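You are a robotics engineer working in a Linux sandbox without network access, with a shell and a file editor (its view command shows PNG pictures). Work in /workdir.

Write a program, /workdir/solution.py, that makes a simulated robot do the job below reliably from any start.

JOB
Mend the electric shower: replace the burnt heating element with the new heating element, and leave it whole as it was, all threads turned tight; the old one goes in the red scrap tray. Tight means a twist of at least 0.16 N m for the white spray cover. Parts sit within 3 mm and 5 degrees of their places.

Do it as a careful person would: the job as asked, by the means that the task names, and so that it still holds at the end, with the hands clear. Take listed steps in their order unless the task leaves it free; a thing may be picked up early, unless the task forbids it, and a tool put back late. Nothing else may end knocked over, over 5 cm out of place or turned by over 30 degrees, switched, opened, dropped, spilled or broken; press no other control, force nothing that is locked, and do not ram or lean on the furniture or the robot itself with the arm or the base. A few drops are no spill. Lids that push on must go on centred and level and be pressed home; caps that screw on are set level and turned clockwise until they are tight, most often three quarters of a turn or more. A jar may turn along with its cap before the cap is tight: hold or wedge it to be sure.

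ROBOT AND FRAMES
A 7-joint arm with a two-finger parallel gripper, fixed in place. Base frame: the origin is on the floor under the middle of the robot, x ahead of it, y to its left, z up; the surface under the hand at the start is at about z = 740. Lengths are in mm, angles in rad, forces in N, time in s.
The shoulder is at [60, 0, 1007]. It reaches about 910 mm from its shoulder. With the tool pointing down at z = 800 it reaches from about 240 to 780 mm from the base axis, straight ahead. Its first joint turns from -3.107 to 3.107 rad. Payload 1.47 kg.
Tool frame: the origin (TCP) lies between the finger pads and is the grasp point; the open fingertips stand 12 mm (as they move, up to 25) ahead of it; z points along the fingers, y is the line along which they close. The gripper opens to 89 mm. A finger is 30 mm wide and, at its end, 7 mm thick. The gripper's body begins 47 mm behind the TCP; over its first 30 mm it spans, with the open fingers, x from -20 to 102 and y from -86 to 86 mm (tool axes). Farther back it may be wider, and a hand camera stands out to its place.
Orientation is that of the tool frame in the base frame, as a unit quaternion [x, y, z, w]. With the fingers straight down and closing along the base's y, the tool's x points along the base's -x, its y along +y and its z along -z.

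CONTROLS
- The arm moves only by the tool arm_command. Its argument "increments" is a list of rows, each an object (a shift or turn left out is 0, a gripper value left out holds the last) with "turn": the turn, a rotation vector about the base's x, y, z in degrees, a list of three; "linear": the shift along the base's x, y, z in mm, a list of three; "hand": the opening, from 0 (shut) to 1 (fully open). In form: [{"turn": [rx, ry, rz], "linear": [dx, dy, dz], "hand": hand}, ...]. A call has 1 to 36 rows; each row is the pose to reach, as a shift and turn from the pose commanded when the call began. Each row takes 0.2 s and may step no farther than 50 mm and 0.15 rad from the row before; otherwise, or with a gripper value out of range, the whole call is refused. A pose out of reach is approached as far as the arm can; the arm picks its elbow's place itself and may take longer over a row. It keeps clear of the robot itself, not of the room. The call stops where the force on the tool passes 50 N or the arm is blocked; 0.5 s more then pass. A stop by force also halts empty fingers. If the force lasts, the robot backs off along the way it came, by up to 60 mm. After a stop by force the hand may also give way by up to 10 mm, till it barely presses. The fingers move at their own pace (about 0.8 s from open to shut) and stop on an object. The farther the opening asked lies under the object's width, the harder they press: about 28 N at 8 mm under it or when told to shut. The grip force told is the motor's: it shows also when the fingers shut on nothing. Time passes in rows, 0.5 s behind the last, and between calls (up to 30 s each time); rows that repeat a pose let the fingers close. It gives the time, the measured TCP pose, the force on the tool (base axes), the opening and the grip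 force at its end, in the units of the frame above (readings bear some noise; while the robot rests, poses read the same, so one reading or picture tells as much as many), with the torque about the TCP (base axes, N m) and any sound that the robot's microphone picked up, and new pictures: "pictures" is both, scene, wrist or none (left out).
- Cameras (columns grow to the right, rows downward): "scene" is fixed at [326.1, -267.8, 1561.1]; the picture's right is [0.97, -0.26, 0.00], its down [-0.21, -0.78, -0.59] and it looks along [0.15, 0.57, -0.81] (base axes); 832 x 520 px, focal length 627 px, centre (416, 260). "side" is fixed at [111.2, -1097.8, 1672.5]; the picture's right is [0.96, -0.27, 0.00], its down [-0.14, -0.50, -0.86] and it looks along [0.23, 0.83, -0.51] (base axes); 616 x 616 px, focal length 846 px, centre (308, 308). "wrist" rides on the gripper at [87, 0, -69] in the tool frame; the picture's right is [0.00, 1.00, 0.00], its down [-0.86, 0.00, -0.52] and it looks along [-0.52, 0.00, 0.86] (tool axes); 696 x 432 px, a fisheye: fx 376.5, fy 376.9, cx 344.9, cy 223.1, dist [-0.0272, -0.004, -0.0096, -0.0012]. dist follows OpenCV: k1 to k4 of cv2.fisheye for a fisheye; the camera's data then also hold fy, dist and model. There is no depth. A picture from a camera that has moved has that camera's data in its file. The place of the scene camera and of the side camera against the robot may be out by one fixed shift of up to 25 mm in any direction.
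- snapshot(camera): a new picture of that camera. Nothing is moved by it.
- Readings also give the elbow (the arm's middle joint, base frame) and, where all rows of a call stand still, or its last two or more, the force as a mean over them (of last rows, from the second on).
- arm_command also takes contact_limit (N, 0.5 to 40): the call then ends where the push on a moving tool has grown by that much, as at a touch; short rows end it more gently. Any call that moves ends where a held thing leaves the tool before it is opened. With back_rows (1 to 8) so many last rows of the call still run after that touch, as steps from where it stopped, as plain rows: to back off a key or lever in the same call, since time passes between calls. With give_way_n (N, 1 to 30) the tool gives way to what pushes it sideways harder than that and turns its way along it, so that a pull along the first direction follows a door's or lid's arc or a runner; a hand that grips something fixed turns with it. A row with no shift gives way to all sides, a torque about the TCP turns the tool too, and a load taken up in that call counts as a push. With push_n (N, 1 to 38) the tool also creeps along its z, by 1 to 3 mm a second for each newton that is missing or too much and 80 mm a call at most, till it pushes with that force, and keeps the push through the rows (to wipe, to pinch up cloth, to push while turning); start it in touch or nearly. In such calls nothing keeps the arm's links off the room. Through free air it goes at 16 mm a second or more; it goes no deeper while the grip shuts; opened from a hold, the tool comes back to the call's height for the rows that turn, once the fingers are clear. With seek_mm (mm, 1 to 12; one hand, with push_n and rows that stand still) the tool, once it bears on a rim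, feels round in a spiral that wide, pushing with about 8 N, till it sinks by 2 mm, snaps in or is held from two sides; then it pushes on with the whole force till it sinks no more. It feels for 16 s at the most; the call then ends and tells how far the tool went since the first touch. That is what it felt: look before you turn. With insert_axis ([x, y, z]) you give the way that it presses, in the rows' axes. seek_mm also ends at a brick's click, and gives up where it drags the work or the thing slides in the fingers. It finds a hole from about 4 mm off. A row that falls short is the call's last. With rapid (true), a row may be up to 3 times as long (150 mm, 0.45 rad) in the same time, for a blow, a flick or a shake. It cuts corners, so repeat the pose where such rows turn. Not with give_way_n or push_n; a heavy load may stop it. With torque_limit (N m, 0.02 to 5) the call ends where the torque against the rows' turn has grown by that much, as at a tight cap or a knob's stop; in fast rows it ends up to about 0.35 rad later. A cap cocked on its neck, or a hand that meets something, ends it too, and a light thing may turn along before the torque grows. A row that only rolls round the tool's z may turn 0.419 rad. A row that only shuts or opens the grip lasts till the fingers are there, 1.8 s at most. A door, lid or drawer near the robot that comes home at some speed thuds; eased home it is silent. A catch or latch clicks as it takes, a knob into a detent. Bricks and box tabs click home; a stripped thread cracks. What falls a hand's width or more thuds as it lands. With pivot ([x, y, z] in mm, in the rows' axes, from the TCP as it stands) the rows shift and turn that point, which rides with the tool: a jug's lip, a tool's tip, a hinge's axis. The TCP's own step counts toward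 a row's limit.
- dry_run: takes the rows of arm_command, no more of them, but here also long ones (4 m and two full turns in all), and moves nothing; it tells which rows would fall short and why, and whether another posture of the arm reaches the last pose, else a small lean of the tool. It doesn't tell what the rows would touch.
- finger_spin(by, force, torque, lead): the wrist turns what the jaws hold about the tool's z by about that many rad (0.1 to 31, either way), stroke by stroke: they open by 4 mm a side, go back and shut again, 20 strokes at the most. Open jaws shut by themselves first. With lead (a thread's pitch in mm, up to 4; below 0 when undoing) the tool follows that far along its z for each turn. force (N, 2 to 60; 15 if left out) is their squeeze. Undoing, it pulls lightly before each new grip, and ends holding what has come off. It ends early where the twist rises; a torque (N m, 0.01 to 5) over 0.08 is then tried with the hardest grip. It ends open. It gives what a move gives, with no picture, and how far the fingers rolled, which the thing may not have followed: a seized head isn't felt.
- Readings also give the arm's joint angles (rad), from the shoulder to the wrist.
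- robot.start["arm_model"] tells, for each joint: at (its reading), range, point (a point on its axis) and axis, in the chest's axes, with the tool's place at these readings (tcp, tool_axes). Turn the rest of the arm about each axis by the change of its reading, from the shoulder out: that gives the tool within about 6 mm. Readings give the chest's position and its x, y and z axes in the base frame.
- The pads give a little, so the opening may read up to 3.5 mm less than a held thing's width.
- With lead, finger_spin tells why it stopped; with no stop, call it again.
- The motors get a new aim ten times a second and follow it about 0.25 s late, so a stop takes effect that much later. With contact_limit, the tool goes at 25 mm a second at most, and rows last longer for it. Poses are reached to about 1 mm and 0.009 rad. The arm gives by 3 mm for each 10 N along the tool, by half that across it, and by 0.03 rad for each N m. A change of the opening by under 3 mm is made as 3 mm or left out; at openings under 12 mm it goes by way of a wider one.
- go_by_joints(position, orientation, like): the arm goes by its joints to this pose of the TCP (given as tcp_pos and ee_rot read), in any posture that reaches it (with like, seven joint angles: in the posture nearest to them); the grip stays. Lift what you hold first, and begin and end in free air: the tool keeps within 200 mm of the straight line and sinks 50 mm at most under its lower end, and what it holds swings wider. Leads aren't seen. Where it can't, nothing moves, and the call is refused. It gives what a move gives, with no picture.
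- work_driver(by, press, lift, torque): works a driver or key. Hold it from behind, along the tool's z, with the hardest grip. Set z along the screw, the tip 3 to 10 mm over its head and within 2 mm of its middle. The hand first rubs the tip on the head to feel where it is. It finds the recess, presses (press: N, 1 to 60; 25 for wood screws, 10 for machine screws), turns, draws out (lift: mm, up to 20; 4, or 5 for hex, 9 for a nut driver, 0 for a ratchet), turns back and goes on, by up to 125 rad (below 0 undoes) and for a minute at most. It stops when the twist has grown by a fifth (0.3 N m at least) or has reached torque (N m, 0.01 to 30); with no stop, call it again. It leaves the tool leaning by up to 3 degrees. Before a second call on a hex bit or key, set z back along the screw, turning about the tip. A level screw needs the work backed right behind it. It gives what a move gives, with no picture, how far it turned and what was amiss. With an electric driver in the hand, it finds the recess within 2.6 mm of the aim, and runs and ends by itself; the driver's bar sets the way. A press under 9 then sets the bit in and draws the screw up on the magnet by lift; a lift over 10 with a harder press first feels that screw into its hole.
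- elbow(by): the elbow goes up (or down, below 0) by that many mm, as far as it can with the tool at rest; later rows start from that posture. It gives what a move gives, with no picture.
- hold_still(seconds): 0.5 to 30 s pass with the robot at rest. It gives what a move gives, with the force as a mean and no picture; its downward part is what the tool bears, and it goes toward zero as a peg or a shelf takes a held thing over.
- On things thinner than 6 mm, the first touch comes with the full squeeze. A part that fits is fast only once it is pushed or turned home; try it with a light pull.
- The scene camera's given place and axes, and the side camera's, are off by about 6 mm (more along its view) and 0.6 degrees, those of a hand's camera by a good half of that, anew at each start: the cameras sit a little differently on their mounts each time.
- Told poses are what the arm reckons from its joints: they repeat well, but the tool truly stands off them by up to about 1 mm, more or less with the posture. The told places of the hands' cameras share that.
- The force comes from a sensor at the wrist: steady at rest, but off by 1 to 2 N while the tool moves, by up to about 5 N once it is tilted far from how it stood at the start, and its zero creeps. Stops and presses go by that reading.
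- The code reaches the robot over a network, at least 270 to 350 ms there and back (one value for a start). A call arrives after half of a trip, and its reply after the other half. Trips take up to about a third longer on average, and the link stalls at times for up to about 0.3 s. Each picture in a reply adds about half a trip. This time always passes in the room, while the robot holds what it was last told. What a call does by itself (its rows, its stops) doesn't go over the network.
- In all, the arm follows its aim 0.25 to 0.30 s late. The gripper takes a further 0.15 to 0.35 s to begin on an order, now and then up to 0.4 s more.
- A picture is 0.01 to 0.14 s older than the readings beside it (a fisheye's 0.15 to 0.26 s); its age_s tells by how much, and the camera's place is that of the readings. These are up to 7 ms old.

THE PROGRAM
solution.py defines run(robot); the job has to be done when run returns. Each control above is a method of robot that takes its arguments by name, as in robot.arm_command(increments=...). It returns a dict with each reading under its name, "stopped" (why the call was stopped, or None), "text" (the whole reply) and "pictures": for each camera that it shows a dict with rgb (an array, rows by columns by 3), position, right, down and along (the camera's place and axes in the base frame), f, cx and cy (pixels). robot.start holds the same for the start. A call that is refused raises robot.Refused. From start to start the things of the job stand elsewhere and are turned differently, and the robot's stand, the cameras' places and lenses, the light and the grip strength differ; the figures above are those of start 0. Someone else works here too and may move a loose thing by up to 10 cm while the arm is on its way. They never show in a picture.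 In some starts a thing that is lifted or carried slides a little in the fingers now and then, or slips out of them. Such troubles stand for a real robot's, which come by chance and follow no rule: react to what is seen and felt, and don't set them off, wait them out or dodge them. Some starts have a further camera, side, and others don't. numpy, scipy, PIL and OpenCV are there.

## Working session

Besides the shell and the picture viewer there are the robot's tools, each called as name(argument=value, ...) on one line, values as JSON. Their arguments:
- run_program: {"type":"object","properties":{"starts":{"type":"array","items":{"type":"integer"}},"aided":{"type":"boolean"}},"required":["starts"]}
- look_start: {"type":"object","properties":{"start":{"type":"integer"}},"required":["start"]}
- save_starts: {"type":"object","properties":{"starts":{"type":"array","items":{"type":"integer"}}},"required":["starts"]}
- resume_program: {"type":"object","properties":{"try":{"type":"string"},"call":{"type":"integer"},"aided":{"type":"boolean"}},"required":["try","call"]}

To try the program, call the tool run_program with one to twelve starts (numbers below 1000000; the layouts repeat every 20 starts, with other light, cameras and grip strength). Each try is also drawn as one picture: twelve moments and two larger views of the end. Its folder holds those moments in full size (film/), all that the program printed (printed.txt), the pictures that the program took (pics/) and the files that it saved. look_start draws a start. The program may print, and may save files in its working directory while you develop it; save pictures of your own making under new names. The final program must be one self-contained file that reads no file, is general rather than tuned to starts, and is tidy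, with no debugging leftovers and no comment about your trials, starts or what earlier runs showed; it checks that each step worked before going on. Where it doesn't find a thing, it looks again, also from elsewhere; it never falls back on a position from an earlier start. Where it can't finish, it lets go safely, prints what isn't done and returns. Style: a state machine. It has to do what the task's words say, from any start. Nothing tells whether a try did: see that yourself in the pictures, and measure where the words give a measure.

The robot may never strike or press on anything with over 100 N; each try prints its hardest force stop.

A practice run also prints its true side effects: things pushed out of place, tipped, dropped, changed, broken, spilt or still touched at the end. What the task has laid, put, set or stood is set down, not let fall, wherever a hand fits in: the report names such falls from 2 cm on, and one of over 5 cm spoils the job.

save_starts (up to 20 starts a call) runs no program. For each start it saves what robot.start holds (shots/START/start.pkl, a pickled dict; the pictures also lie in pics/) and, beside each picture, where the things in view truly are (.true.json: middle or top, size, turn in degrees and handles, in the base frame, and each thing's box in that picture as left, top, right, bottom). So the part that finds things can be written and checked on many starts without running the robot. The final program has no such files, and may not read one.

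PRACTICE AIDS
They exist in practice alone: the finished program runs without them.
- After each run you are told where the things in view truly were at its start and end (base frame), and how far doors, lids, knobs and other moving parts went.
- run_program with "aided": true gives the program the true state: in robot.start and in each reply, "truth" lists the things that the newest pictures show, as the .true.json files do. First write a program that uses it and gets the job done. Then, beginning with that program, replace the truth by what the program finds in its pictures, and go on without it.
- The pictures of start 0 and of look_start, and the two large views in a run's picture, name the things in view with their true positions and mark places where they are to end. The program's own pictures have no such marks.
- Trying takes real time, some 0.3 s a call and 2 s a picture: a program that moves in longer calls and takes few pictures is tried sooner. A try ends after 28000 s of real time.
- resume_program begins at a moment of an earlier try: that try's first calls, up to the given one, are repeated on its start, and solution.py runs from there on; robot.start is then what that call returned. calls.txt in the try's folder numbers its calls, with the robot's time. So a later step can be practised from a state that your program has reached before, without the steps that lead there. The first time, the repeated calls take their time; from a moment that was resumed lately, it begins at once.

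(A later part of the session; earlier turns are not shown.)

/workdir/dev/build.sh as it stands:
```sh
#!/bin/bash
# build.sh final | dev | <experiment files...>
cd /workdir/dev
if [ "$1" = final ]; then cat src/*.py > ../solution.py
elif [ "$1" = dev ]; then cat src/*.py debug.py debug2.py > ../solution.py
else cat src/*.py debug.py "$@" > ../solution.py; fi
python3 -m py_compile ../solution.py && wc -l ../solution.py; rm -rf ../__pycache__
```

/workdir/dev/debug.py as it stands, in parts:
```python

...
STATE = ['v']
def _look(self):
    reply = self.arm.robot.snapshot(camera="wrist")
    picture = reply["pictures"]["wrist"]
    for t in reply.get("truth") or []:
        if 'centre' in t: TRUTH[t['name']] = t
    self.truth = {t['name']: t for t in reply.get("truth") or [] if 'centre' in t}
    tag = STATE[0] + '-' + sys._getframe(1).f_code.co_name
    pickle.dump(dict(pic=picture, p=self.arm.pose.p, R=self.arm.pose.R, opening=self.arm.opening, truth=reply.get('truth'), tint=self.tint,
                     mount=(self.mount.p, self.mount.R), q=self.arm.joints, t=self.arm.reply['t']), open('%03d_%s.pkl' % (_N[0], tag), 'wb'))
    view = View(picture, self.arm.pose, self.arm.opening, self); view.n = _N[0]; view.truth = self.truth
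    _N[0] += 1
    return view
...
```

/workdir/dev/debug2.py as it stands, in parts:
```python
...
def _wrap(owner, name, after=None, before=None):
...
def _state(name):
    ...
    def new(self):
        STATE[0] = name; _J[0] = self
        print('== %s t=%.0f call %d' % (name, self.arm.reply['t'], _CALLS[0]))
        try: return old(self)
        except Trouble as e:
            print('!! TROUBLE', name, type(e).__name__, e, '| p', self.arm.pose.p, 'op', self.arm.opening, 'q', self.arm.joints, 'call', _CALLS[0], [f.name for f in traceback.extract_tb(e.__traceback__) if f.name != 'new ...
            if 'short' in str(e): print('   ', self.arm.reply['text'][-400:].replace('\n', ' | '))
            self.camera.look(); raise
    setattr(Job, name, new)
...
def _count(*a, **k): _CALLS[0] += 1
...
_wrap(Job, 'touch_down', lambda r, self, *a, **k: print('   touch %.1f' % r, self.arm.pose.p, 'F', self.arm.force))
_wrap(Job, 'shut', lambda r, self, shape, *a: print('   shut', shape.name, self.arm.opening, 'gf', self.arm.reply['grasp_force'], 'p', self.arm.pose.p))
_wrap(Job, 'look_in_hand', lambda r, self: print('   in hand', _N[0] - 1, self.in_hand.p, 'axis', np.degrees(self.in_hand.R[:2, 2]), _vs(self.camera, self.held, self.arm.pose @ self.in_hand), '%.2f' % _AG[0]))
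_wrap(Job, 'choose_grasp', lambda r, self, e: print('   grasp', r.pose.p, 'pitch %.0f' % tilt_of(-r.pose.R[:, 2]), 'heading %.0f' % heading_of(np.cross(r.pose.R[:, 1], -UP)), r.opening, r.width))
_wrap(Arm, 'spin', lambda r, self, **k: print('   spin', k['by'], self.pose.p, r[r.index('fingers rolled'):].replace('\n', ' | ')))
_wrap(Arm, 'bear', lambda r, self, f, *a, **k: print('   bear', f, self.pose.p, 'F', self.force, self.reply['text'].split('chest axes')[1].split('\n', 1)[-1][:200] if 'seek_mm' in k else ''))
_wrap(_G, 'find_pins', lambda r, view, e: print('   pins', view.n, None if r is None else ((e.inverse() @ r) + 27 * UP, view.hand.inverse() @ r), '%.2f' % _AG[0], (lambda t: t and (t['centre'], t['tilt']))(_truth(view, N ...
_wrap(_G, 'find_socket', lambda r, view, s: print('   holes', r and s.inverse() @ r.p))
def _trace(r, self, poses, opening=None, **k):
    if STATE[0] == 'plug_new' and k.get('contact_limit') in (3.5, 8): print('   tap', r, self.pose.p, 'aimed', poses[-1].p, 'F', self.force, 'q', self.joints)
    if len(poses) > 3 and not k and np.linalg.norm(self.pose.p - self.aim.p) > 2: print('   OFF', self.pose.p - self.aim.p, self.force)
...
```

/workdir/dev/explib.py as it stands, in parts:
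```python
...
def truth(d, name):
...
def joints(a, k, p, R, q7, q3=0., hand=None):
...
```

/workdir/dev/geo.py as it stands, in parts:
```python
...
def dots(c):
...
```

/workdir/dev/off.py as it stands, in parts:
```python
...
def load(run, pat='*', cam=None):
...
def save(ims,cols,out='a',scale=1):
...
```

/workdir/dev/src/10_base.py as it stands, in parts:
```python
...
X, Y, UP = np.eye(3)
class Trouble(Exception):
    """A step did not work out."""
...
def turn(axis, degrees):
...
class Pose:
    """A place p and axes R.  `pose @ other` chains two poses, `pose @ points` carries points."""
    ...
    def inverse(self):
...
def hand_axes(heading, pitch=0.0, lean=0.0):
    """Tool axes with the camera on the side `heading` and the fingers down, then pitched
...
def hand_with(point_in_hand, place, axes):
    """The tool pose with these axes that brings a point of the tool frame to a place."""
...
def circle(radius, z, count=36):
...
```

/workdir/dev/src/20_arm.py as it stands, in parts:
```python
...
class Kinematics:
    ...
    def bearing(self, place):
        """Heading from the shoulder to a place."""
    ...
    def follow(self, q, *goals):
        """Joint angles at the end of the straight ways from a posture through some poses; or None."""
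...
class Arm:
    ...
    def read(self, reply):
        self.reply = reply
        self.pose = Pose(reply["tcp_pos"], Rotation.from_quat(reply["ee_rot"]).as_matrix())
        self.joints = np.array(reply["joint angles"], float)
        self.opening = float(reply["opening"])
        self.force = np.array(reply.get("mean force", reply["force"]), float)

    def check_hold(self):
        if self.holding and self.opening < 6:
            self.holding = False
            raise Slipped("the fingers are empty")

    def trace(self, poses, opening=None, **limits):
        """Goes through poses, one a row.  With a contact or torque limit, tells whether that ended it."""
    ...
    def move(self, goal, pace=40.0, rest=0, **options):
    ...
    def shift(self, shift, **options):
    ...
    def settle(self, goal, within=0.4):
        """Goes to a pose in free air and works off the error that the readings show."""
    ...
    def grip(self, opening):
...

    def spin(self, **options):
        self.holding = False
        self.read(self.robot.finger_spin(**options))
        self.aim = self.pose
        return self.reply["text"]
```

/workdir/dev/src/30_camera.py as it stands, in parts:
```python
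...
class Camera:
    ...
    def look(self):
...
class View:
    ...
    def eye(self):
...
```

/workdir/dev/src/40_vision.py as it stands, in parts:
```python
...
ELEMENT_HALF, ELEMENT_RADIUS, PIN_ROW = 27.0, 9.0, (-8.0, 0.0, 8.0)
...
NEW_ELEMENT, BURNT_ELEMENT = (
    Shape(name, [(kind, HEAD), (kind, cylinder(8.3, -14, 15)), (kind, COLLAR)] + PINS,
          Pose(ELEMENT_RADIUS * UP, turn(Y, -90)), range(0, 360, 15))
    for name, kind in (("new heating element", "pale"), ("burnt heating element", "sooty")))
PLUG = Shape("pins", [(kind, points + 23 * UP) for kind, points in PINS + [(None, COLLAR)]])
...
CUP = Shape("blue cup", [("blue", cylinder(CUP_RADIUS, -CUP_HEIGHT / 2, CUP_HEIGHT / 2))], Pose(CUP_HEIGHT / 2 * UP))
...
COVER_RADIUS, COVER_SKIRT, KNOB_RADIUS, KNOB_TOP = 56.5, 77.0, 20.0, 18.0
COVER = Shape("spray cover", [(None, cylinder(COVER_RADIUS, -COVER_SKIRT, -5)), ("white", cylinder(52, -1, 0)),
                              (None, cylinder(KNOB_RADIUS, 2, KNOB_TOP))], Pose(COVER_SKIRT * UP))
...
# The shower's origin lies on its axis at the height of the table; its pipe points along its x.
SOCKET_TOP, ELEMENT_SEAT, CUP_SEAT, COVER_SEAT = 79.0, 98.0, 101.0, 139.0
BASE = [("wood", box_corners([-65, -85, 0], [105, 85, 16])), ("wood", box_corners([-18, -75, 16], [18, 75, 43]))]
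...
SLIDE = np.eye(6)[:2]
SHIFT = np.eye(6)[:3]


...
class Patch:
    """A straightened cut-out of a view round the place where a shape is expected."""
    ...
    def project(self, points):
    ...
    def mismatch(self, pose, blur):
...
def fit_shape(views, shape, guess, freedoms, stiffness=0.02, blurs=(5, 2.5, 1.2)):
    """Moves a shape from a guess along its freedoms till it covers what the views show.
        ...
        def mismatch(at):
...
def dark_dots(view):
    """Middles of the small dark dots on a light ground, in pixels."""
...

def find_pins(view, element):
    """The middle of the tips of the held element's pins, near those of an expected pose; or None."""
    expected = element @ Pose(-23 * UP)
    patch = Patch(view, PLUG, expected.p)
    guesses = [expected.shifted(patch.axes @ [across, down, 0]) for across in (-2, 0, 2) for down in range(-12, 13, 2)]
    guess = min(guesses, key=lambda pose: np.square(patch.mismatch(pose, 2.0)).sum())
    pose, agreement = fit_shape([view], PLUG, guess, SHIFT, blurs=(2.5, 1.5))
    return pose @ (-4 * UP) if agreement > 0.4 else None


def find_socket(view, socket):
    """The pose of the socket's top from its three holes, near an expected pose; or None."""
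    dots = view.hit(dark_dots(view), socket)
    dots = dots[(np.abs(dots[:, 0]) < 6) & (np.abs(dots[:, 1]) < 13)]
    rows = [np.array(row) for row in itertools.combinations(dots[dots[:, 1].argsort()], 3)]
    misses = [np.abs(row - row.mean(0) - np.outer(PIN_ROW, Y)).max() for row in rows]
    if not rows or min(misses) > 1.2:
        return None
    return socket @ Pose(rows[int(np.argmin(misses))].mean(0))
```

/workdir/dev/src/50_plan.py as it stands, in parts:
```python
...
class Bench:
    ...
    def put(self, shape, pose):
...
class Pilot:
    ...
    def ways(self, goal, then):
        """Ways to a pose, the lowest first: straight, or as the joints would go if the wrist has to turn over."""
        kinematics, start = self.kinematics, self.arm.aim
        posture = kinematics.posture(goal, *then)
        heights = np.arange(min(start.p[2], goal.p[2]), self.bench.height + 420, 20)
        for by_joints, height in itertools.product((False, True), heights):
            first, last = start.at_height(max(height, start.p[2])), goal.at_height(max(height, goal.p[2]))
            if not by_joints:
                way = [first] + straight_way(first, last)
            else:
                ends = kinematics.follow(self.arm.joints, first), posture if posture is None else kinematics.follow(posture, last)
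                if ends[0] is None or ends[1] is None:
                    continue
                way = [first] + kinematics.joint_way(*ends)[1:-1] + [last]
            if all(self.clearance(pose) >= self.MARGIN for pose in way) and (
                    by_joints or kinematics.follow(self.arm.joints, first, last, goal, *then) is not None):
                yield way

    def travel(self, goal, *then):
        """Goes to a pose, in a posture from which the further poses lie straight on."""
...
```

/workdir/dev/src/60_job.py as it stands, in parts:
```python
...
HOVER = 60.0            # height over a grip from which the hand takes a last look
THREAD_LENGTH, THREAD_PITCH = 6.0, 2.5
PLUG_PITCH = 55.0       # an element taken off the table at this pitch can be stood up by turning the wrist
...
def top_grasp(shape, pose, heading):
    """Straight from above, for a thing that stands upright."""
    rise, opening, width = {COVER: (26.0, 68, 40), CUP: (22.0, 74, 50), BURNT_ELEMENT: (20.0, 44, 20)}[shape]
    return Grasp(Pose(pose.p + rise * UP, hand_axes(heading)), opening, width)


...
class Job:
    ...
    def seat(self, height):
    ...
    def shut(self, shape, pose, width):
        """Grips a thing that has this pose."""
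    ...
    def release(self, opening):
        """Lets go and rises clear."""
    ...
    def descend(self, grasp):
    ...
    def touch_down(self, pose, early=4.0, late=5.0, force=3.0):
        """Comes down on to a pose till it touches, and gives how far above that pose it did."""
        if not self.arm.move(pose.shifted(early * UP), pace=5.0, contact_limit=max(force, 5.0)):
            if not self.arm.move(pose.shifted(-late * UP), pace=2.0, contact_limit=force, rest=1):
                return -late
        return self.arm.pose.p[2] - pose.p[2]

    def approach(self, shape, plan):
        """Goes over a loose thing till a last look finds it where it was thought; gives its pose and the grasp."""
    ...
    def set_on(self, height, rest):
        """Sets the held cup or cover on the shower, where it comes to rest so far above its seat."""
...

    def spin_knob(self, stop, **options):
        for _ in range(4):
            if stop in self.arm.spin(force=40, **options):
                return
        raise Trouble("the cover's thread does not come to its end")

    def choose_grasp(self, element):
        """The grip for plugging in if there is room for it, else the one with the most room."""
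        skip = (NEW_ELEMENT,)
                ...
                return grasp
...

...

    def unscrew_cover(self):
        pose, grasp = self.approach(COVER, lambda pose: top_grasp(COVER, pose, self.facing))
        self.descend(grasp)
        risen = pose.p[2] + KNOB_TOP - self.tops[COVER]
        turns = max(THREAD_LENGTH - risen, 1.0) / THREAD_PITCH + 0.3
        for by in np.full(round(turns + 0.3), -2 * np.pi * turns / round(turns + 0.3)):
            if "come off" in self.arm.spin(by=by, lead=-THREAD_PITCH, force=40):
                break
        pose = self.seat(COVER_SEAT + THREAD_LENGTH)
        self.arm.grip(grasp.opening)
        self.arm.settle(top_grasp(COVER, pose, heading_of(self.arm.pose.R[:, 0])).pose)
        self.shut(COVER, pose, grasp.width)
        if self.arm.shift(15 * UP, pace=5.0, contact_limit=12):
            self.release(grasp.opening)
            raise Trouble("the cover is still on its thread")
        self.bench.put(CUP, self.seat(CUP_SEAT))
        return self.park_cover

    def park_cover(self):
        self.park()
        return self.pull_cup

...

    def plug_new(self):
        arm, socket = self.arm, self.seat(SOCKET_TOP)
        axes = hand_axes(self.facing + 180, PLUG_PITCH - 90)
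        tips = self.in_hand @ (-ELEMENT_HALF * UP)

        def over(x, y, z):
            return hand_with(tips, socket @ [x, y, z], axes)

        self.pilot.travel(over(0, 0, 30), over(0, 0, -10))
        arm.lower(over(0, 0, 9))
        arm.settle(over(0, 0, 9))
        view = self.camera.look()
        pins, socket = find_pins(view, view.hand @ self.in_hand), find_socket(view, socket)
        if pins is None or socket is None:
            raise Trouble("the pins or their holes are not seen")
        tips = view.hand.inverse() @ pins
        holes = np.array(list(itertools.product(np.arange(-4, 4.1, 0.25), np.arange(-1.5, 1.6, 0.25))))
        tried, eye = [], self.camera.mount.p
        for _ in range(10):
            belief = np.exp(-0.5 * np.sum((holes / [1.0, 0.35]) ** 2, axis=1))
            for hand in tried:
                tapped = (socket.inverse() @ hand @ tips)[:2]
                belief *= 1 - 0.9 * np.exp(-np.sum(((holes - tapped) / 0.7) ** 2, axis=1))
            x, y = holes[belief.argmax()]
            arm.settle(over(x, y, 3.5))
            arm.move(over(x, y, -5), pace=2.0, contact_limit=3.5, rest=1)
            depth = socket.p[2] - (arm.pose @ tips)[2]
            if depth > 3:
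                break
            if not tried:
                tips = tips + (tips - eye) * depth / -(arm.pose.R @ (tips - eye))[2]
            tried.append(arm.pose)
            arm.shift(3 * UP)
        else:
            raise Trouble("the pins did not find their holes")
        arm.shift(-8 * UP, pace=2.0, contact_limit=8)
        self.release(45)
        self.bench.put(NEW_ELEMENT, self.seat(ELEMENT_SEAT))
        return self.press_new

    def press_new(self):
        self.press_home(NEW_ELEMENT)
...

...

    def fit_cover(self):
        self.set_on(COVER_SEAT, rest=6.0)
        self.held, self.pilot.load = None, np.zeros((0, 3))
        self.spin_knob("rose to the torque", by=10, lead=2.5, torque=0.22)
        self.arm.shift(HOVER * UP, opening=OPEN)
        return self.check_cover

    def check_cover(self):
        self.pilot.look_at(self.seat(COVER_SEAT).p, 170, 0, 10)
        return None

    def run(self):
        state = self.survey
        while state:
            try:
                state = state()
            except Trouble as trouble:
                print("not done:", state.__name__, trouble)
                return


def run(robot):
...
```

```bash
cd /workdir/dev; python3 - <<'E'
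p='src/20_arm.py'; s=open(p).read()
s=s[:s.index("    def spin(self")].rstrip()+"\n"
s=s.replace('''    def check_hold(self):
        if self.holding and self.opening < 6:''','''    def check_hold(self):
        if self.holding and (self.opening < 6 or "left the tool" in self.reply["text"]):''')
s=s.replace('''        self.force = np.array(reply.get("mean force", reply["force"]), float)
''','''        self.force = np.array(reply.get("mean force", reply["force"]), float)
        self.twist = float(reply["wrist_torque"][2])
''')
open(p,'w').write(s)
p='src/60_job.py'; s=open(p).read()
old=s[s.index("    def spin_knob("):s.index("    def choose_grasp(")]
new='''    def at_knob(self, rise, side):
        """The hand's pose at the knob of the cover, which stands so far above its seat."""
        pose = self.seat(COVER_SEAT + rise)
        return top_grasp(COVER, pose, self.arm.kinematics.bearing(pose.p) + side).pose

    def grip_knob(self, rise, side):
        """Lets go of the knob, rolls the hand to a side and grips again."""
        self.arm.grip(KNOB_OPENING)
        self.arm.move(self.at_knob(rise, 0))
        self.arm.settle(self.at_knob(rise, side))
        self.shut(COVER, self.seat(COVER_SEAT + rise), 2 * KNOB_RADIUS)

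    def turn_knob(self, rise, sense, pace, **limits):
        """Turns the gripped knob by half a turn along its thread: off (sense 1) or on (-1)."""
        shares = np.linspace(0, 1, round(180 / pace) + 1)[1:]
        return self.arm.trace([self.at_knob(rise + sense * share * THREAD_PITCH / 2, sense * (180 * share - 90))
                               for share in shares], **limits)

'''
s=s.replace(old,new)
old=s[s.index("    def unscrew_cover("):s.index("    def park_cover(")]
new='''    def unscrew_cover(self):
        pose, grasp = self.approach(COVER, lambda pose: top_grasp(COVER, pose, self.facing))
        self.descend(grasp)
        rise = np.clip(pose.p[2] - self.seat(COVER_SEAT).p[2], 0, THREAD_LENGTH)
        for _ in range(9):
            self.grip_knob(rise, -90)
            if rise > THREAD_LENGTH - 0.7:
                if not self.arm.shift(8 * UP, pace=2.0, contact_limit=8):
                    self.bench.put(CUP, self.seat(CUP_SEAT))
                    return self.park_cover
                self.arm.move(self.at_knob(rise, -90))
            self.turn_knob(rise, 1, pace=7.5)
            rise = min(rise + THREAD_PITCH / 2, THREAD_LENGTH)
        raise Trouble("the cover does not come off its thread")

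'''
s=s.replace(old,new)
old=s[s.index("    def fit_cover("):s.index("    def check_cover(")]
new='''    def fit_cover(self):
        self.set_on(COVER_SEAT, rest=THREAD_LENGTH)
        return self.tighten_cover

    def tighten_cover(self):
        rise = THREAD_LENGTH
        for _ in range(9):
            self.grip_knob(rise, 90)
            if self.turn_knob(rise - 0.6, -1, pace=4.5, torque_limit=0.2):
                break
            rise = max(rise - THREAD_PITCH / 2, 0)
        else:
            raise Trouble("the cover does not get tight")
        for _ in range(12):
            self.arm.move(Pose(self.arm.aim.p, turn(UP, -1.5) @ self.arm.aim.R), rest=2)
            if self.arm.twist > 0.27:
                break
        self.release(KNOB_OPENING)
        return self.check_cover

'''
s=s.replace(old,new)
s=s.replace("THREAD_LENGTH, THREAD_PITCH = 6.0, 2.5","THREAD_LENGTH, THREAD_PITCH, KNOB_OPENING = 6.0, 2.5, 58")
s=s.replace("COVER: (26.0, 68, 40)","COVER: (25.5, KNOB_OPENING, 2 * KNOB_RADIUS)")
open(p,'w').write(s)
p='debug2.py'; s=open(p).read()
s=s.replace("_wrap(Arm, 'spin', lambda r, self, **k: print('   spin', k['by'], self.pose.p, r[r.index('fingers rolled'):].replace('\\n', ' | ')))\n","")
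s=s.replace("            self.camera.look(); raise","""            v = self.camera.look()
            for cam in ('scene',): v.truth.update({t['name']: t for t in self.arm.robot.snapshot(camera=cam).get('truth') or [] if 'centre' in t}); _count()
            print('   truth', {n: (t['centre'], t['yaw'], t['tilt']) for n, t in v.truth.items() if n not in ('leaflet', 'element board', 'red scrap tray')})
            raise""")
s=s.replace("_wrap(Job, 'shut', lambda r, self, shape, *a: print(","_wrap(Job, 'shut', lambda r, self, shape, *a: STATE[0] in ('unscrew_cover', 'tighten_cover') or print(")
s+='''_wrap(Job, 'turn_knob', lambda r, self, *a, **k: r and print('   tight at', a, self.arm.twist))
_wrap(Job, 'release', before=lambda self, *a: print('   release', self.held.name, self.arm.pose.p, 'T', self.arm.twist))
'''
open(p,'w').write(s)
p='debug.py'; s=open(p).read()
s=s.replace("tag = STATE[0] + '-' + sys._getframe(1).f_code.co_name","fr = sys._getframe(1)\n    while fr.f_code.co_name == 'new' and fr.f_back: fr = fr.f_back\n    tag = STATE[0] + '-' + fr.f_code.co_name")
open(p,'w').write(s)
E
./build.sh dev
```

```text
1420 ../solution.py
```

run_program(starts=[2,5], aided=true)

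```text
start 2: the program ran to its end; ended at 412 s after 194 calls; force stops 0; side effects: none; picture: runs/028_start2/film.png
truly, at the start (base frame, mm): new heating element middle [470.0, 303.0, 749.0], turned -178.0 degrees; white spray cover middle [570.0, 250.0, 850.0], turned -90.0 degrees; red scrap tray top [484.0, 68.0, 744.0], turned -55.0 degrees; red scrap tray middle [484.0, 68.0, 754.0], turned -55.0 degrees
truly, at the end (base frame, mm): new heating element middle [534.0, 248.0, 821.0], turned 90.0 degrees; blue chamber cup middle [338.0, 470.0, 771.0], turned -90.0 degrees; white spray cover middle [320.0, 251.0, 787.0], turned 153.0 degrees; burnt heating element middle [485.0, 64.0, 753.0], turned -21.0 degrees; red scrap tray top [484.0, 68.0, 744.0], turned -55.0 degrees; element board middle [510.0, 440.0, 749.0], turned -90.0 degrees; red scrap tray middle [484.0, 68.0, 754.0], turned -55.0 degrees; leaflet middle [843.0, 413.0, 873.0], turned -79.0 degrees
56.7] tilt 0.0 err [-0.1  0.4  2.7] (yaw -55.0 tilt 0) agree 0.88
== fetch_new t=313 call 143
   measure 21 new heating element at [470.1 302.8 751.7] tilt 90.0 err [ 0.1 -0.2  2.7] (yaw -178.0 tilt 90) agree 0.85
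   grasp [469.43 322.72 770.93] pitch 20 heading 92 29 20
   measure 22 new heating element at [470.5 302.7 751.7] tilt 90.0 err [ 0.5 -0.3  2.7] (yaw -178.0 tilt 90) agree 0.85
   grasp [469.72 322.64 770.93] pitch 20 heading 92 29 20
   touch 0.5 [470.2 322.6 769.2] F [-0.7  0.4  1.2]
   shut new heating element 20.1 gf 27.5 p [470.3 322.6 771. ]
== turn_new t=331 call 154
   touch 0.2 [322.7 -29.7 770.9] F [-0.1  0.4  0.7]
   release new heating element [322.7 -29.7 770.9] T 0.0
== fetch_new t=347 call 161
   measure 23 new heating element at [321.2 -10.3 751.7] tilt 90.0 err [-0.8 -0.3  2.7] (yaw 7.0 tilt 90) agree 0.82
   grasp [324.68 -38.68 769.87] pitch 55 heading 97 38 20
   measure 24 new heating element at [322.  -11.7 751.7] tilt 90.0 err [-0.  -1.7  2.7] (yaw 7.0 tilt 90) agree 0.84
   grasp [325.56 -40.08 769.87] pitch 55 heading 97 38 20
   touch -0.9 [326.  -40.  766.6] F [0.  0.8 0.9]
   shut new heating element 20.1 gf 27.9 p [325.7 -39.8 768.3]
== plug_new t=371 call 172
   tap False [552.2 249.3 885.3] aimed [552.04 249.69 886.27] F [-0.3  0.1  0.2] q [ 1.07  0.19 -0.62  2.29 -0.84  0.21 -1.87]
   pins 25 (array([-3.3 , -0.69, -2.2 ]), array([15.71,  0.79, 59.52])) 0.55 ([570.0, 250.0, 855.0], 3)
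   holes [-2.36  0.3   0.  ]
   tap True [546.6 249.2 877.2] aimed [546.39 249.27 874.47] F [-0.8  0.1  1.1] q [ 1.09  0.2  -0.63  2.31 -0.89  0.2  -1.82]
   tap False [541.8 249.6 876.5] aimed [541.79 249.24 876.72] F [-0.5  0.3  0.3] q [ 1.09  0.19 -0.64  2.32 -0.92  0.2  -1.79]
   tap False [541.7 249.6 869.5] aimed [541.79 249.24 868.72] F [-0.5  0.5  1.7] q [ 1.1   0.21 -0.64  2.32 -0.95  0.18 -1.76]
   release new heating element [541.7 249.6 869.5] T -0.01
== press_new t=398 call 186
   touch -5.0 [570.8 250.6 884.8] F [-0.4  0.5  0.5]
!! TROUBLE press_new Trouble the part is not at its place on the shower | p [570.3 249.7 925.1] op 0.0 q [ 1.04  0.45 -0.71  1.68  0.32  1.12  0.24] call 192 ['press_new', 'press_home', 'feel_top']
   truth {'new heating element': ([534.0, 248.0, 821.0], 90.0, 100), 'blue chamber cup': ([338.0, 470.0, 771.0], -90.0, 0), 'white spray cover': ([320.0, 251.0, 787.0], 153.0, 0), 'burnt heating element': ([485.0, 64.0, 753.0], -21.0, 90)}
not done: press_new the part is not at its place on the shower

start 5: the program ran to its end; ended at 481 s after 241 calls; force stops 0; side effects: none; picture: runs/028_start5/film.png
truly, at the start (base frame, mm): new heating element middle [432.0, 463.0, 749.0], turned 164.0 degrees; white spray cover middle [570.0, 250.0, 850.0], turned -90.0 degrees; red scrap tray top [531.0, -6.0, 744.0], turned -58.0 degrees
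truly, at the end (base frame, mm): new heating element middle [531.0, 244.0, 819.0], turned 95.0 degrees; blue chamber cup middle [318.0, -29.0, 771.0], turned -90.0 degrees; white spray cover middle [360.0, 229.0, 787.0], turned 154.0 degrees; burnt heating element middle [531.0, -10.0, 753.0], turned -32.0 degrees; red scrap tray top [531.0, -6.0, 744.0], turned -58.0 degrees; element board middle [510.0, 440.0, 749.0], turned -90.0 degrees; red scrap tray middle [531.0, -6.0, 754.0], turned -58.0 degrees; leaflet middle [818.0, 508.0, 873.0], turned -97.0 degrees
 886.4] aimed [551.89 249.65 886.1 ] F [-0.4 -0.2  0. ] q [ 0.12  0.17  0.36  2.25 -1.11  0.36 -1.69]
   pins 25 (array([-1.58,  0.39, -0.27]), array([15.85, -0.15, 57.24])) 0.67 ([571.0, 250.0, 856.0], 2)
   holes [-2.31 -0.08  0.  ]
   tap True [547.6 250.  876.1] aimed [547.99 249.94 872.38] F [-0.5 -0.3  0.6] q [ 0.14  0.19  0.35  2.26 -1.17  0.35 -1.63]
   tap True [545.9 250.1 876. ] aimed [545.56 249.83 873.68] F [-0.5  0.2  0.4] q [ 0.14  0.18  0.35  2.27 -1.2   0.35 -1.61]
   tap True [545.7 249.9 876. ] aimed [545.31 249.82 873.68] F [-0.7 -0.1  0.6] q [ 0.14  0.18  0.35  2.27 -1.2   0.35 -1.61]
   tap True [545.4 249.9 875.8] aimed [545.06 249.82 873.68] F [-0.6  0.1  0.6] q [ 0.14  0.18  0.35  2.27 -1.2   0.35 -1.61]
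   tap True [545.  249.8 876. ] aimed [544.81 249.82 873.68] F [-0.4 -0.1  0.6] q [ 0.14  0.18  0.35  2.27 -1.2   0.35 -1.61]
   tap True [544.4 249.8 876. ] aimed [544.56 249.82 873.68] F [-0.8  0.1  0.3] q [ 0.14  0.18  0.35  2.27 -1.2   0.34 -1.6 ]
   tap True [544.2 249.9 875.7] aimed [544.06 249.82 873.68] F [-0.7 -0.1  0.1] q [ 0.14  0.18  0.35  2.27 -1.18  0.34 -1.62]
   tap True [546.7 250.1 875.9] aimed [546.82 249.58 873.68] F [-0.2  0.   0.5] q [ 0.14  0.18  0.35  2.26 -1.18  0.35 -1.62]
   tap False [543.4 250.  873.9] aimed [543.56 249.82 873.68] F [-1.1  0.4 -0.4] q [ 0.14  0.18  0.35  2.27 -1.19  0.34 -1.61]
   tap False [543.3 249.8 867.9] aimed [543.56 249.82 865.68] F [-2.9 -1.4  4.9] q [ 0.15  0.2   0.34  2.27 -1.23  0.34 -1.57]
   release new heating element [543.3 249.8 867.9] T -0.02
== press_new t=476 call 238
!! TROUBLE press_new Trouble a move fell short: out of reach | p [553.8 249.7 965.5] op 88.5 q [-0.88  1.41  1.89  2.13 -1.58  1.35 -3.06] call 239 ['press_new', 'press_home', 'feel_top', 'travel', 'trace']
    .2 | joint angles: [-0.883, 1.412, 1.885, 2.128, -1.583, 1.346, -3.065] | elbow: [280.1, -190.0, 1069.2] | out of reach, approached as far as the arm can: row 11 (row 11: joint 7 at its end (1 is at the shoulder); short by 1.0 mm and 0.052 rad) | joints allow a turn about the tool's z of: [6.109, 0.0] | chest position: [0.1, 0.1, 1007.0] | chest axes: [[1.0, -0.0001, 0.0], [0.0001, 1.0, 0.0], [0.0, 0.0, 1.0]]
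   truth {'new heating element': ([531.0, 244.0, 819.0], 95.0, 90), 'white spray cover': ([360.0, 229.0, 787.0], 154.0, 0), 'blue chamber cup': ([318.0, -29.0, 771.0], -90.0, 0), 'burnt heating element': ([531.0, -10.0, 753.0], -32.0, 90)}
not done: press_new a move fell short: out of reach
```

```bash
cd /workdir/dev; head -42 ../runs/028_start2/printed.txt | cut -c1-200; cat > p1.py <<'E'
from off import *
ims=[]
for run in sys.argv[1:]:
    v=load(run,'plug_new-plug_new')[0]
    t=v.truth['new heating element']; print(t, v.hand.p)
    S=4; c=v.project(np.array([570,250,822.])).astype(int); x0,y0=c[0]-80,c[1]-80
    im=cv2.resize(np.clip(v.rgb[y0:y0+170,x0:x0+160]*1.4,0,255).astype(np.uint8),None,fx=S,fy=S,interpolation=cv2.INTER_CUBIC)
    def mark(P,col):
        for p in v.project(np.array(P,float)): cv2.circle(im,tuple(((p-[x0,y0]+.5)*S).round().astype(int)),2,col,-1)
    mark([[570,250+y,819] for y in PIN_ROW],(255,0,0))
    mark([np.array(t['centre'])+[0,y,-27] for y in PIN_ROW],(0,255,0))
    for p in dark_dots(v): cv2.circle(im,tuple(((p-[x0,y0]+.5)*S).round().astype(int)),2,(0,255,255),-1)
    ims.append(im)
save(ims,2)
E
python3 p1.py 028_start2 028_start5
```

```text
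== survey t=0 call 0
   measure 3 spray cover at [569.5 248.  847.7] tilt 0.0 err [-0.5 -2.  -2.3] (yaw -90.0 tilt 0) 
   measure 6 scrap tray at [483.   64.2 752.2] tilt 0.0 agree 0.93
   measure 6 element board at [509.6 436.8 747.2] tilt 0.0 err [-0.4 -3.2 -1.8] (yaw -90.0 tilt 0) agree 0.92
   measure 6 new heating element at [469.4 299.7 747.2] tilt 90.0 err [-0.6 -3.3 -1.8] (yaw -178.0 tilt 90) agree 0.73
   shower [569.5  248.05 738.15] -0.15
== gauge t=24 call 14
   touch 4.5 [569.9 248.1 921.7] F [0.  0.3 0.7]
   calibrated [570.01 249.87 881.7 ] [ 88.9    0.3  -73.49]
   measure 11 scrap tray at [484.1  66.7 756.7] tilt 0.0 err [ 0.1 -1.3  2.7] (yaw -55.0 tilt 0) agree 0.93
   measure 11 element board at [510.2 439.7 751.7] tilt 0.0 err [ 0.2 -0.3  2.7] (yaw -90.0 tilt 0) agree 0.94
   measure 11 new heating element at [470.3 302.8 751.7] tilt 90.0 err [ 0.3 -0.2  2.7] (yaw -178.0 tilt 90) agree 0.73
   shower [570.01 249.87 742.7 ] 0.27
== unscrew_cover t=74 call 35
   measure 15 spray cover at [570.  249.9 852.1] tilt 0.0 err [ 0.  -0.1  2.1] (yaw -90.0 tilt 0) 
== park_cover t=227 call 99
   in hand 16 [ 0.    0.27 26.17] axis [-0.03  0.  ] at [319.  250.5 816. ] tilt 0.6 err [-0.  -0.5  3. ] (yaw 153.0 tilt 1) 0.73
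   touch 0.3 [319.7 250.6 846.2] F [0.  0.3 0.3]
   release spray cover [319.7 250.6 846.2] T 0.0
== pull_cup t=240 call 106
   touch 0.2 [570.1 250.3 896.9] F [-0.4  0.2  1.3]
   shut blue cup 49.6 gf 27.8 p [570. 250. 866.]
   HEARD  pop t 258.9 call 115 [570.  249.5 895.9]
== park_cup t=259 call 115
   in hand 17 [ 1.97  0.13 22.56] axis [-0.11 -0.  ] at [341.3 470.1 797.6] tilt 0.0 err [2.3 0.1 2.6] (yaw -90.0 tilt 0) 0.98
   touch -0.5 [337.9 470.1 795.8] F [-0.2  0.2  0.7]
   release blue cup [337.9 470.1 795.8] T 0.01
== pull_burnt t=272 call 122
   measure 18 scrap tray at [484.3  67.7 756.7] tilt 0.0 err [ 0.3 -0.3  2.7] (yaw -55.0 tilt 0) agree 0.96
   touch 0.0 [570.3 249.1 889.7] F [-0.3  0.3  1.4]
   shut burnt heating element 19.5 gf 28.5 p [570.2 249.9 860.8]
   HEARD  pop t 294.9 call 133 [570.3 250.9 890.5]
== scrap_burnt t=295 call 133
   measure 19 scrap tray at [484.4  66.6 756.7] tilt 0.0 err [ 0.4 -1.4  2.7] (yaw -55.0 tilt 0) agree 0.74
   touch -5.2 [480.3  55.9 776.9] F [0.1 0.6 1.1]
   release burnt heating element [480.3  55.9 776.9] T -0.01
== check_scrap t=310 call 141
   measure 20 scrap tray at [483.9  68.4 756.7] tilt 0.0 err [-0.1  0.4  2.7] (yaw -55.0 tilt 0) agree 0.88
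== fetch_new t=313 call 143
   measure 21 new heating element at [470.1 302.8 751.7] tilt 90.0 err [ 0.1 -0.2  2.7] (yaw -178.0 tilt 90) agree 0.85
   grasp [469.43 322.72 770.93] pitch 20 heading 92 29 20
   measure 22 new heating element at [470.5 302.7 751.7] tilt 90.0 err [ 0.5 -0.3  2.7] (yaw -178.0 tilt 90) agree 0.85
{'name': 'new heating element', 'centre': [570.0, 250.0, 855.0], 'size': [26.0, 18.0, 54.0], 'yaw': 92.0, 'tilt': 3, 'foot_top_z': [827.0, 882.0]} [552.1 249.6 885.9]
{'name': 'new heating element', 'centre': [571.0, 250.0, 856.0], 'size': [26.0, 18.0, 54.0], 'yaw': 93.0, 'tilt': 2, 'foot_top_z': [828.0, 883.0]} [552.5 249.9 885.9]
```

View /workdir/tmp/a.png

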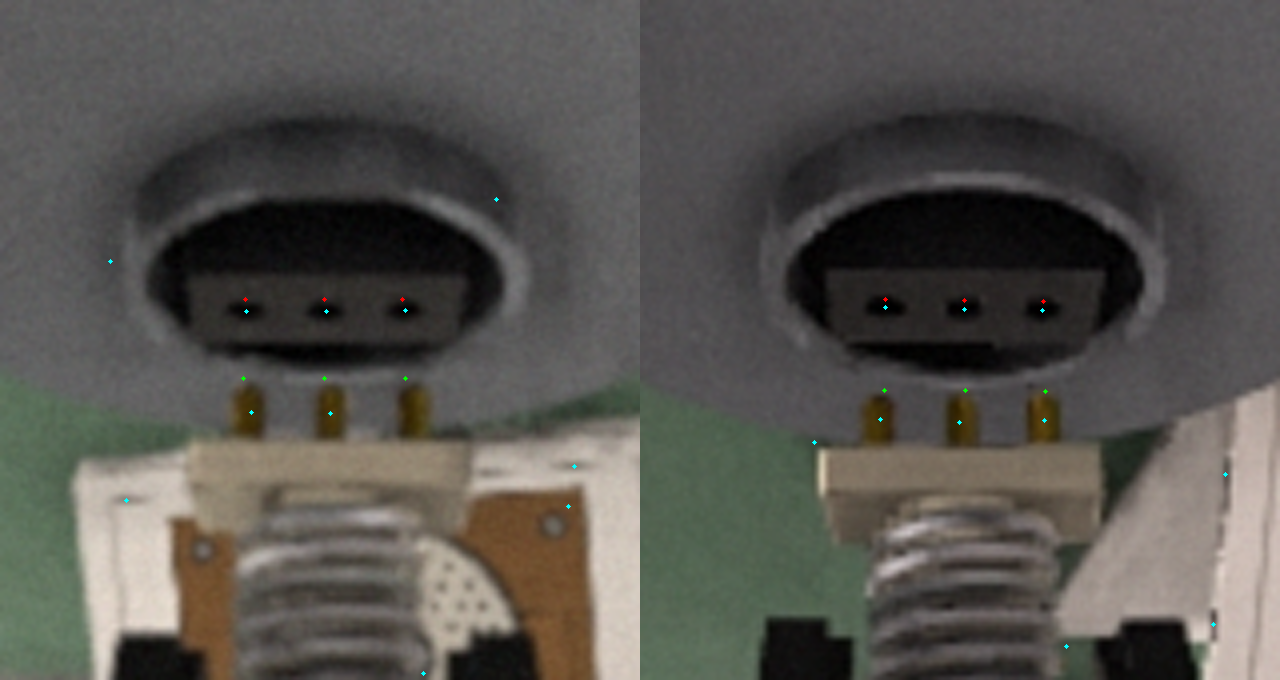

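```bash
cd /workdir/dev; grep -h "calibrated" ../runs/028*/printed.txt; python3 - <<'E'
p='src/50_plan.py'; s=open(p).read()
s=s.replace("by_joints or kinematics.follow(self.arm.joints, first, last, goal, *then) is not None","by_joints or kinematics.follow(self.arm.joints, *way, goal, *then) is not None")
open(p,'w').write(s)
p='src/40_vision.py'; s=open(p).read()
s=s.replace("SOCKET_TOP, ELEMENT_SEAT, CUP_SEAT, COVER_SEAT = 79.0, 98.0, 101.0, 139.0","PLATE_TOP, SOCKET_TOP, ELEMENT_SEAT, CUP_SEAT, COVER_SEAT = 70.0, 79.0, 98.0, 101.0, 139.0")
old=s[s.index("def find_pins("):s.index("def find_socket(")]
new='''def find_pins(view, tips):
    """The pose of the tips of the held element's pins, level with an expected pose; or None."""
    expected = tips @ Pose(4 * UP)
    patch = Patch(view, PLUG, expected.p)
    guesses = [expected @ Pose([x, y, 0]) for x in range(-24, 25, 3) for y in (-2, 0, 2)]
    guess = min(guesses, key=lambda pose: np.square(patch.mismatch(pose, 2.0)).sum())
    pose, agreement = fit_shape([view], PLUG, guess, SLIDE, stiffness=0.002, blurs=(2.5, 1.5))
    return pose @ Pose(-4 * UP) if agreement > 0.4 else None


'''
s=s.replace(old,new).replace("SHIFT = np.eye(6)[:3]\n","")
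s=s.replace("(np.abs(dots[:, 0]) < 6)","(np.abs(dots[:, 0]) < 9)")
open(p,'w').write(s)
p='src/60_job.py'; s=open(p).read()
old=s[s.index("    def plug_new("):s.index("    def press_new(")]
new='''    def plug_new(self):
        arm, socket = self.arm, self.seat(SOCKET_TOP)
        axes = hand_axes(self.facing + 180, PLUG_PITCH - 90)
        tips = self.in_hand @ (-ELEMENT_HALF * UP)

        def over(x, y, z):
            return hand_with(tips, socket @ [x, y, z], axes)

        # A touch on the flat plate tells how low the pins hang; the picture then tells the rest.
        self.pilot.travel(over(0, 36, 30), over(0, 0, -10))
        tips = tips - axes.T @ UP * self.touch_down(over(0, 36, PLATE_TOP - SOCKET_TOP), early=14.0, late=8.0)
        arm.move(over(0, 36, 9))
        arm.settle(over(0, 0, 9))
        view = self.camera.look()
        pins, socket = find_pins(view, Pose(view.hand @ tips, socket.R)), find_socket(view, socket)
        if pins is None or socket is None:
            raise Trouble("the pins or their holes are not seen")
        tips = view.hand.inverse() @ pins.p
        spots = np.array(list(itertools.product(np.arange(-2.5, 2.6, 0.25), np.arange(-1.0, 1.1, 0.25))))
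        belief = np.exp(-0.5 * np.sum((spots / [1.1, 0.35]) ** 2, axis=1))
        for _ in range(10):
            x, y = spots[belief.argmax()]
            arm.settle(over(x, y, 2.5))
            arm.move(over(x, y, -4.5), pace=1.0, contact_limit=3.0, rest=1)
            tapped = socket.inverse() @ arm.pose @ tips
            if tapped[2] < -2.5:
                break
            belief *= 1 - 0.9 * np.exp(-np.sum(((spots - tapped[:2]) / 0.7) ** 2, axis=1))
            arm.shift(2.5 * UP)
        else:
            raise Trouble("the pins did not find their holes")
        arm.shift(-7 * UP, pace=1.0, contact_limit=6)
        self.dbg = socket.inverse() @ arm.pose @ tips
        print('   SUNK', self.dbg)
        self.release(45)
        self.bench.put(NEW_ELEMENT, self.seat(ELEMENT_SEAT))
        return self.press_new

'''
s=s.replace(old,new)
s=s.replace("pace=2.0, contact_limit=force, rest=1","pace=1.5, contact_limit=force, rest=1")
open(p,'w').write(s)
p='debug2.py'; s=open(p).read()
s=s.replace("((e.inverse() @ r) + 27 * UP, view.hand.inverse() @ r)","(e.inverse() @ r.p, view.hand.inverse() @ r.p)")
s=s.replace("in (3.5, 8): print('   tap', r, self.pose.p, 'aimed', poses[-1].p, 'F', self.force, 'q', self.joints)","in (3, 6): print('   tap', r, self.pose.p, 'aimed', poses[-1].p, 'F', self.force, 'q6', self.joints[5])")
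s+='''import builtins
_LINES = []
def print(*a):
    line = ' '.join(map(str, a)); open('log.txt', 'a').write(line + '\\n')
    if line.startswith(('!!', 'not done', '   truth', 'done', '##')): builtins.print(line[:330])
'''
open(p,'w').write(s)
E
./build.sh dev
```

```text
   calibrated [570.01 249.87 881.7 ] [ 88.9    0.3  -73.49]
   calibrated [570.15 249.96 881.4 ] [ 83.41  -5.71 -76.47]
1422 ../solution.py
```

run_program(starts=[2,5,8], aided=true)

```text
start 2: the program ran to its end; ended at 666 s after 323 calls; force stops 0; side effects: none; picture: runs/029_start2/film.png
truly, at the start (base frame, mm): new heating element middle [470.0, 303.0, 749.0], turned -178.0 degrees; white spray cover middle [570.0, 250.0, 850.0], turned -90.0 degrees; red scrap tray top [484.0, 68.0, 744.0], turned -55.0 degrees; red scrap tray middle [484.0, 68.0, 754.0], turned -55.0 degrees
truly, at the end (base frame, mm): new heating element middle [570.0, 250.0, 838.0], turned 92.0 degrees; white spray cover middle [570.0, 250.0, 850.0], turned 162.0 degrees; burnt heating element middle [484.0, 64.0, 753.0], turned -21.0 degrees; red scrap tray top [484.0, 68.0, 744.0], turned -55.0 degrees; red scrap tray middle [484.0, 68.0, 754.0], turned -55.0 degrees; element board middle [510.0, 440.0, 749.0], turned -90.0 degrees; leaflet middle [843.0, 413.0, 873.0], turned -79.0 degrees

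start 5: the program ran to its end; ended at 610 s after 275 calls; force stops 0; side effects: none; picture: runs/029_start5/film.png
truly, at the start (base frame, mm): new heating element middle [432.0, 463.0, 749.0], turned 164.0 degrees; white spray cover middle [570.0, 250.0, 850.0], turned -90.0 degrees; red scrap tray top [531.0, -6.0, 744.0], turned -58.0 degrees
truly, at the end (base frame, mm): new heating element middle [570.0, 250.0, 838.0], turned 91.0 degrees; white spray cover middle [570.0, 250.0, 850.0], turned 160.0 degrees; burnt heating element middle [530.0, -8.0, 753.0], turned -27.0 degrees; red scrap tray top [531.0, -6.0, 744.0], turned -58.0 degrees; element board middle [510.0, 440.0, 749.0], turned -90.0 degrees; red scrap tray middle [531.0, -6.0, 754.0], turned -58.0 degrees; leaflet middle [818.0, 508.0, 873.0], turned -97.0 degrees

start 8: the program ran to its end; ended at 313 s after 137 calls; force stops 0; side effects: none; picture: runs/029_start8/film.png
truly, at the start (base frame, mm): new heating element middle [472.0, 357.0, 749.0], turned 151.0 degrees; white spray cover middle [570.0, 350.0, 850.0], turned -90.0 degrees; red scrap tray top [593.0, 170.0, 744.0], turned -79.0 degrees
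truly, at the end (base frame, mm): new heating element middle [472.0, 357.0, 749.0], turned 151.0 degrees; blue chamber cup middle [339.0, 231.0, 771.0], turned -90.0 degrees; white spray cover middle [340.0, 451.0, 787.0], turned 146.0 degrees; burnt heating element middle [591.0, 168.0, 753.0], turned -12.0 degrees; red scrap tray top [593.0, 171.0, 744.0], turned -79.0 degrees; red scrap tray middle [593.0, 171.0, 754.0], turned -79.0 degrees; element board middle [510.0, 540.0, 749.0], turned -90.0 degrees
!! TROUBLE fetch_new Trouble the hand cannot get at the new heating element | p [441.3 324.1 942.7] op 88.8 q [ 0.41 -0.14  0.31  2.5   0.15  0.24 -0.12] call 135 ['fetch_new', 'approach', 'choose_grasp']
   truth {'new heating element': ([472.0, 357.0, 749.0], 151.0, 90), 'blue chamber cup': ([339.0, 231.0, 771.0], -90.0, 0), 'white spray cover': ([340.0, 451.0, 787.0], 146.0, 0), 'burnt heating element': ([591.0, 168.0, 753.0], -12.0, 90)}
not done: fetch_new the hand cannot get at the new heating element
```

```bash
cd /workdir/runs; for r in 029_start2 029_start5; do sed -n '/== plug_new/,$p' $r/log.txt | cut -c1-190; echo; done
```

```text
== plug_new t=359 call 162
   tap True [551.3 286.7 868.8] aimed [551.34 286.13 860.27] F [-0.5  0.1  1. ] q6 0.227
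   touch 0.5 [551.3 286.7 868.8] F [-0.5  0.1  1. ]
   pins 25 (array([-1.05,  0.47,  0.  ]), array([18.01,  0.18, 55.99])) 0.56 ([570.0, 250.0, 855.0], 2)
   holes [-2.51  0.23  0.  ]
   tap True [550.4 249.3 877.6] aimed [550.01 249.88 873.3 ] F [-0.4  0.5  1. ] q6 0.208
   tap True [549.5 250.4 877.6] aimed [549.51 249.88 873.3 ] F [-0.5  0.2  1. ] q6 0.211
   tap True [550.9 249.8 877.7] aimed [550.76 249.89 873.3 ] F [-0.7  0.3  1. ] q6 0.199
   tap True [549.8 250.4 877.7] aimed [550.01 249.88 873.3 ] F [-0.6  0.2  1.1] q6 0.201
   tap True [548.8 249.9 877.4] aimed [548.76 249.88 873.3 ] F [-0.5  0.2  0.8] q6 0.208
   tap True [550.  250.1 877.7] aimed [550.26 249.89 873.3 ] F [-0.7  0.2  0.7] q6 0.218
   tap True [548.6 249.6 877.6] aimed [548.26 249.88 873.3 ] F [-0.6  0.4  0.8] q6 0.202
   tap True [550.8 249.7 877.5] aimed [551.51 249.89 873.3 ] F [-0.4  0.4  0.8] q6 0.201
   tap False [552.3 249.8 873.1] aimed [551.76 249.89 873.3 ] F [-0.3  0.7  0. ] q6 0.195
   tap True [552.4 250.6 870.9] aimed [551.76 249.89 866.3 ] F [-1.1  0.1  1.1] q6 0.187
   SUNK [ 3.02  0.52 -6.7 ]
   release new heating element [552.4 250.6 870.9] T -0.02
== press_new t=454 call 225
   touch 1.0 [570.3 250.3 890.8] F [-0.3  0.5  0.8]
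   HEARD  snap t 468.8 call 231 [570.6 250.1 889.5]
   bear 18 [570.6 250.1 889.5] F [-3.44 -0.73 14.53] 
   bear 37 [570.4 249.9 889.5] F [-4.01 -0.78 33.03] 
   bear 3 [567.6 249.1 890. ] F [ 3.87  1.95 11.01] 
   touch -0.1 [571.4 250.1 889.7] F [-0.5  0.6  0.8]
== fetch_cup t=482 call 239
   measure 26 blue cup None truth ([291.0, 514.0, 771.0], -90.0, 0) agree 0.63
   measure 27 blue cup at [290.5 513.6 773.6] tilt 0.0 err [-0.5 -0.4  2.6] (yaw -90.0 tilt 0) agree 0.89
   measure 28 blue cup at [292.2 513.7 773.6] tilt 0.0 err [ 1.2 -0.3  2.6] (yaw -90.0 tilt 0) agree 0.95
   shut blue cup 49.6 gf 27.5 p [291.8 513.2 795.6]
== fit_cup t=499 call 249
   in hand 29 [-1.08 -0.57 23.28] axis [0.23 0.11] at [568.2 249.  923.5] tilt 0.4 err [0.2 0.  1.5] (yaw -90.0 tilt 0) 0.97
   touch -1.0 [570.4 250.  866.9] F [0.  1.3 1. ]
   release blue cup [570.4 250.  866.9] T 0.01
== press_cup t=522 call 261
   touch 1.1 [570.7 249.6 897.9] F [-0.6  0.3  1.2]
   bear 18 [571.4 250.1 897.8] F [-2.74 -0.5  14.76] 
   HEARD  snap t 532.7 call 267 [571.1 249.8 896.4]
   bear 37 [571.1 249.8 896.4] F [-3.82 -1.13 32.63] 
   bear 3 [567.6 248.4 897.2] F [ 3.03  1.46 11.65] 
   touch 0.0 [569.6 249.9 896.8] F [-0.6  0.4  0.9]
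== fetch_cover t=543 call 274
   measure 30 spray cover at [320.8 251.1 790. ] tilt 0.1 err [-0.2  0.1  3. ] (yaw 154.0 tilt 0) 
   shut spray cover 40.0 gf 27.8 p [320.8 250.7 844.4]
== fit_cover t=553 call 280
   in hand 31 [-0.36  0.07 25.14] axis [-0.18 -0.04] at [569.3 249.6 938.3] tilt 0.1 err [-0.7 -0.4  3.3] (yaw 154.0 tilt 0) 0.97
   touch 0.1 [570.1 250.  912.8] F [-0.3  0.4  0.5]
== tighten_cover t=570 call 289
   tight at (1.65, -1) -0.1
   release spray cover [569.7 250.3 908. ] T 0.29
== check_cover t=662 call 321

== plug_new t=354 call 156
   tap True [551.9 285.2 867.5] aimed [551.47 285.79 860.09] F [-0.6  0.   0.5] q6 0.461
   touch -0.6 [551.9 285.2 867.5] F [-0.6  0.   0.5]
   pins 25 (array([-0.85,  0.02,  0.  ]), array([17.18,  0.11, 55.24])) 0.62 ([570.0, 250.0, 855.0], 2)
   holes [-1.85  0.13  0.  ]
   tap True [551.3 249.5 873.3] aimed [550.6 249.9 872. ] F [ 0.4  0.  -0.7] q6 0.386
   tap False [551.4 249.9 869.6] aimed [551.3 249.5 866.3] F [-0.6 -0.5  3.7] q6 0.386
   SUNK [ 1.17 -0.06 -6.79]
   release new heating element [551.4 249.9 869.6] T 0.02
== press_new t=394 call 175
   touch 1.1 [571.2 249.6 890.5] F [-0.1 -0.2  0.5]
   HEARD  snap t 408.7 call 181 [571.5 249.9 889.4]
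   bear 18 [571.5 249.9 889.4] F [-2.76 -1.33 13.88] 
   bear 37 [571.4 249.9 889.3] F [-3.46 -1.42 32.17] 
   bear 3 [568.6 248.2 889.6] F [ 3.39  2.37 12.09] 
   touch 0.1 [570.1 250.5 889.5] F [-0.4  0.4  0.4]
== fetch_cup t=422 call 189
   measure 26 blue cup at [319.5 -30.7 774. ] tilt 0.1 err [ 1.5 -0.7  3. ] (yaw -90.0 tilt 0) agree 0.96
   shut blue cup 49.5 gf 27.7 p [318.9 -31.1 796.1]
== fit_cup t=433 call 195
   in hand 27 [-0.17 -0.31 23.4 ] axis [ 0.34 -0.23] at [569.6 249.6 922.5] tilt 0.2 err [0.6 0.6 1.5] (yaw -90.0 tilt 0) 0.98
   touch -0.4 [570.4 249.5 867.4] F [-0.1  0.5  0.8]
   release blue cup [570.4 249.5 867.4] T 0.0
== press_cup t=456 call 207
   touch 1.3 [570.1 249.7 897.6] F [0.1 0.4 0.6]
   HEARD  snap t 464.5 call 212 [570.7 250.  896.2]
   bear 18 [570.7 250.  896.2] F [-2.31 -1.09 13.97] 
   bear 37 [570.7 249.9 896.1] F [-3.14 -1.9  32.44] 
   bear 3 [567.5 248.2 896.7] F [ 3.02  1.71 12.11] 
   touch 0.2 [570.6 249.8 896.5] F [-0.2  0.5  1.1]
== fetch_cover t=478 call 220
   measure 28 spray cover at [360.9 229.7 789.4] tilt 0.2 err [-0.1 -0.3  2.4] (yaw 154.0 tilt 0) 
   shut spray cover 40.2 gf 27.7 p [360.7 229.7 844.4]
== fit_cover t=488 call 226
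   in hand 29 [ 0.16  0.08 24.93] axis [-0.18 -0.17] at [569.4 249.3 938.6] tilt 0.1 err [ 0.4 -0.7  2.6] (yaw 154.0 tilt 0) 0.98
   touch 0.3 [569.7 249.8 912.6] F [-0.3  0.5 -0.3]
== tighten_cover t=502 call 233
   tight at (1.65, -1) -0.2
   release spray cover [570.2 249.9 908.3] T 0.29
== check_cover t=606 call 273
```

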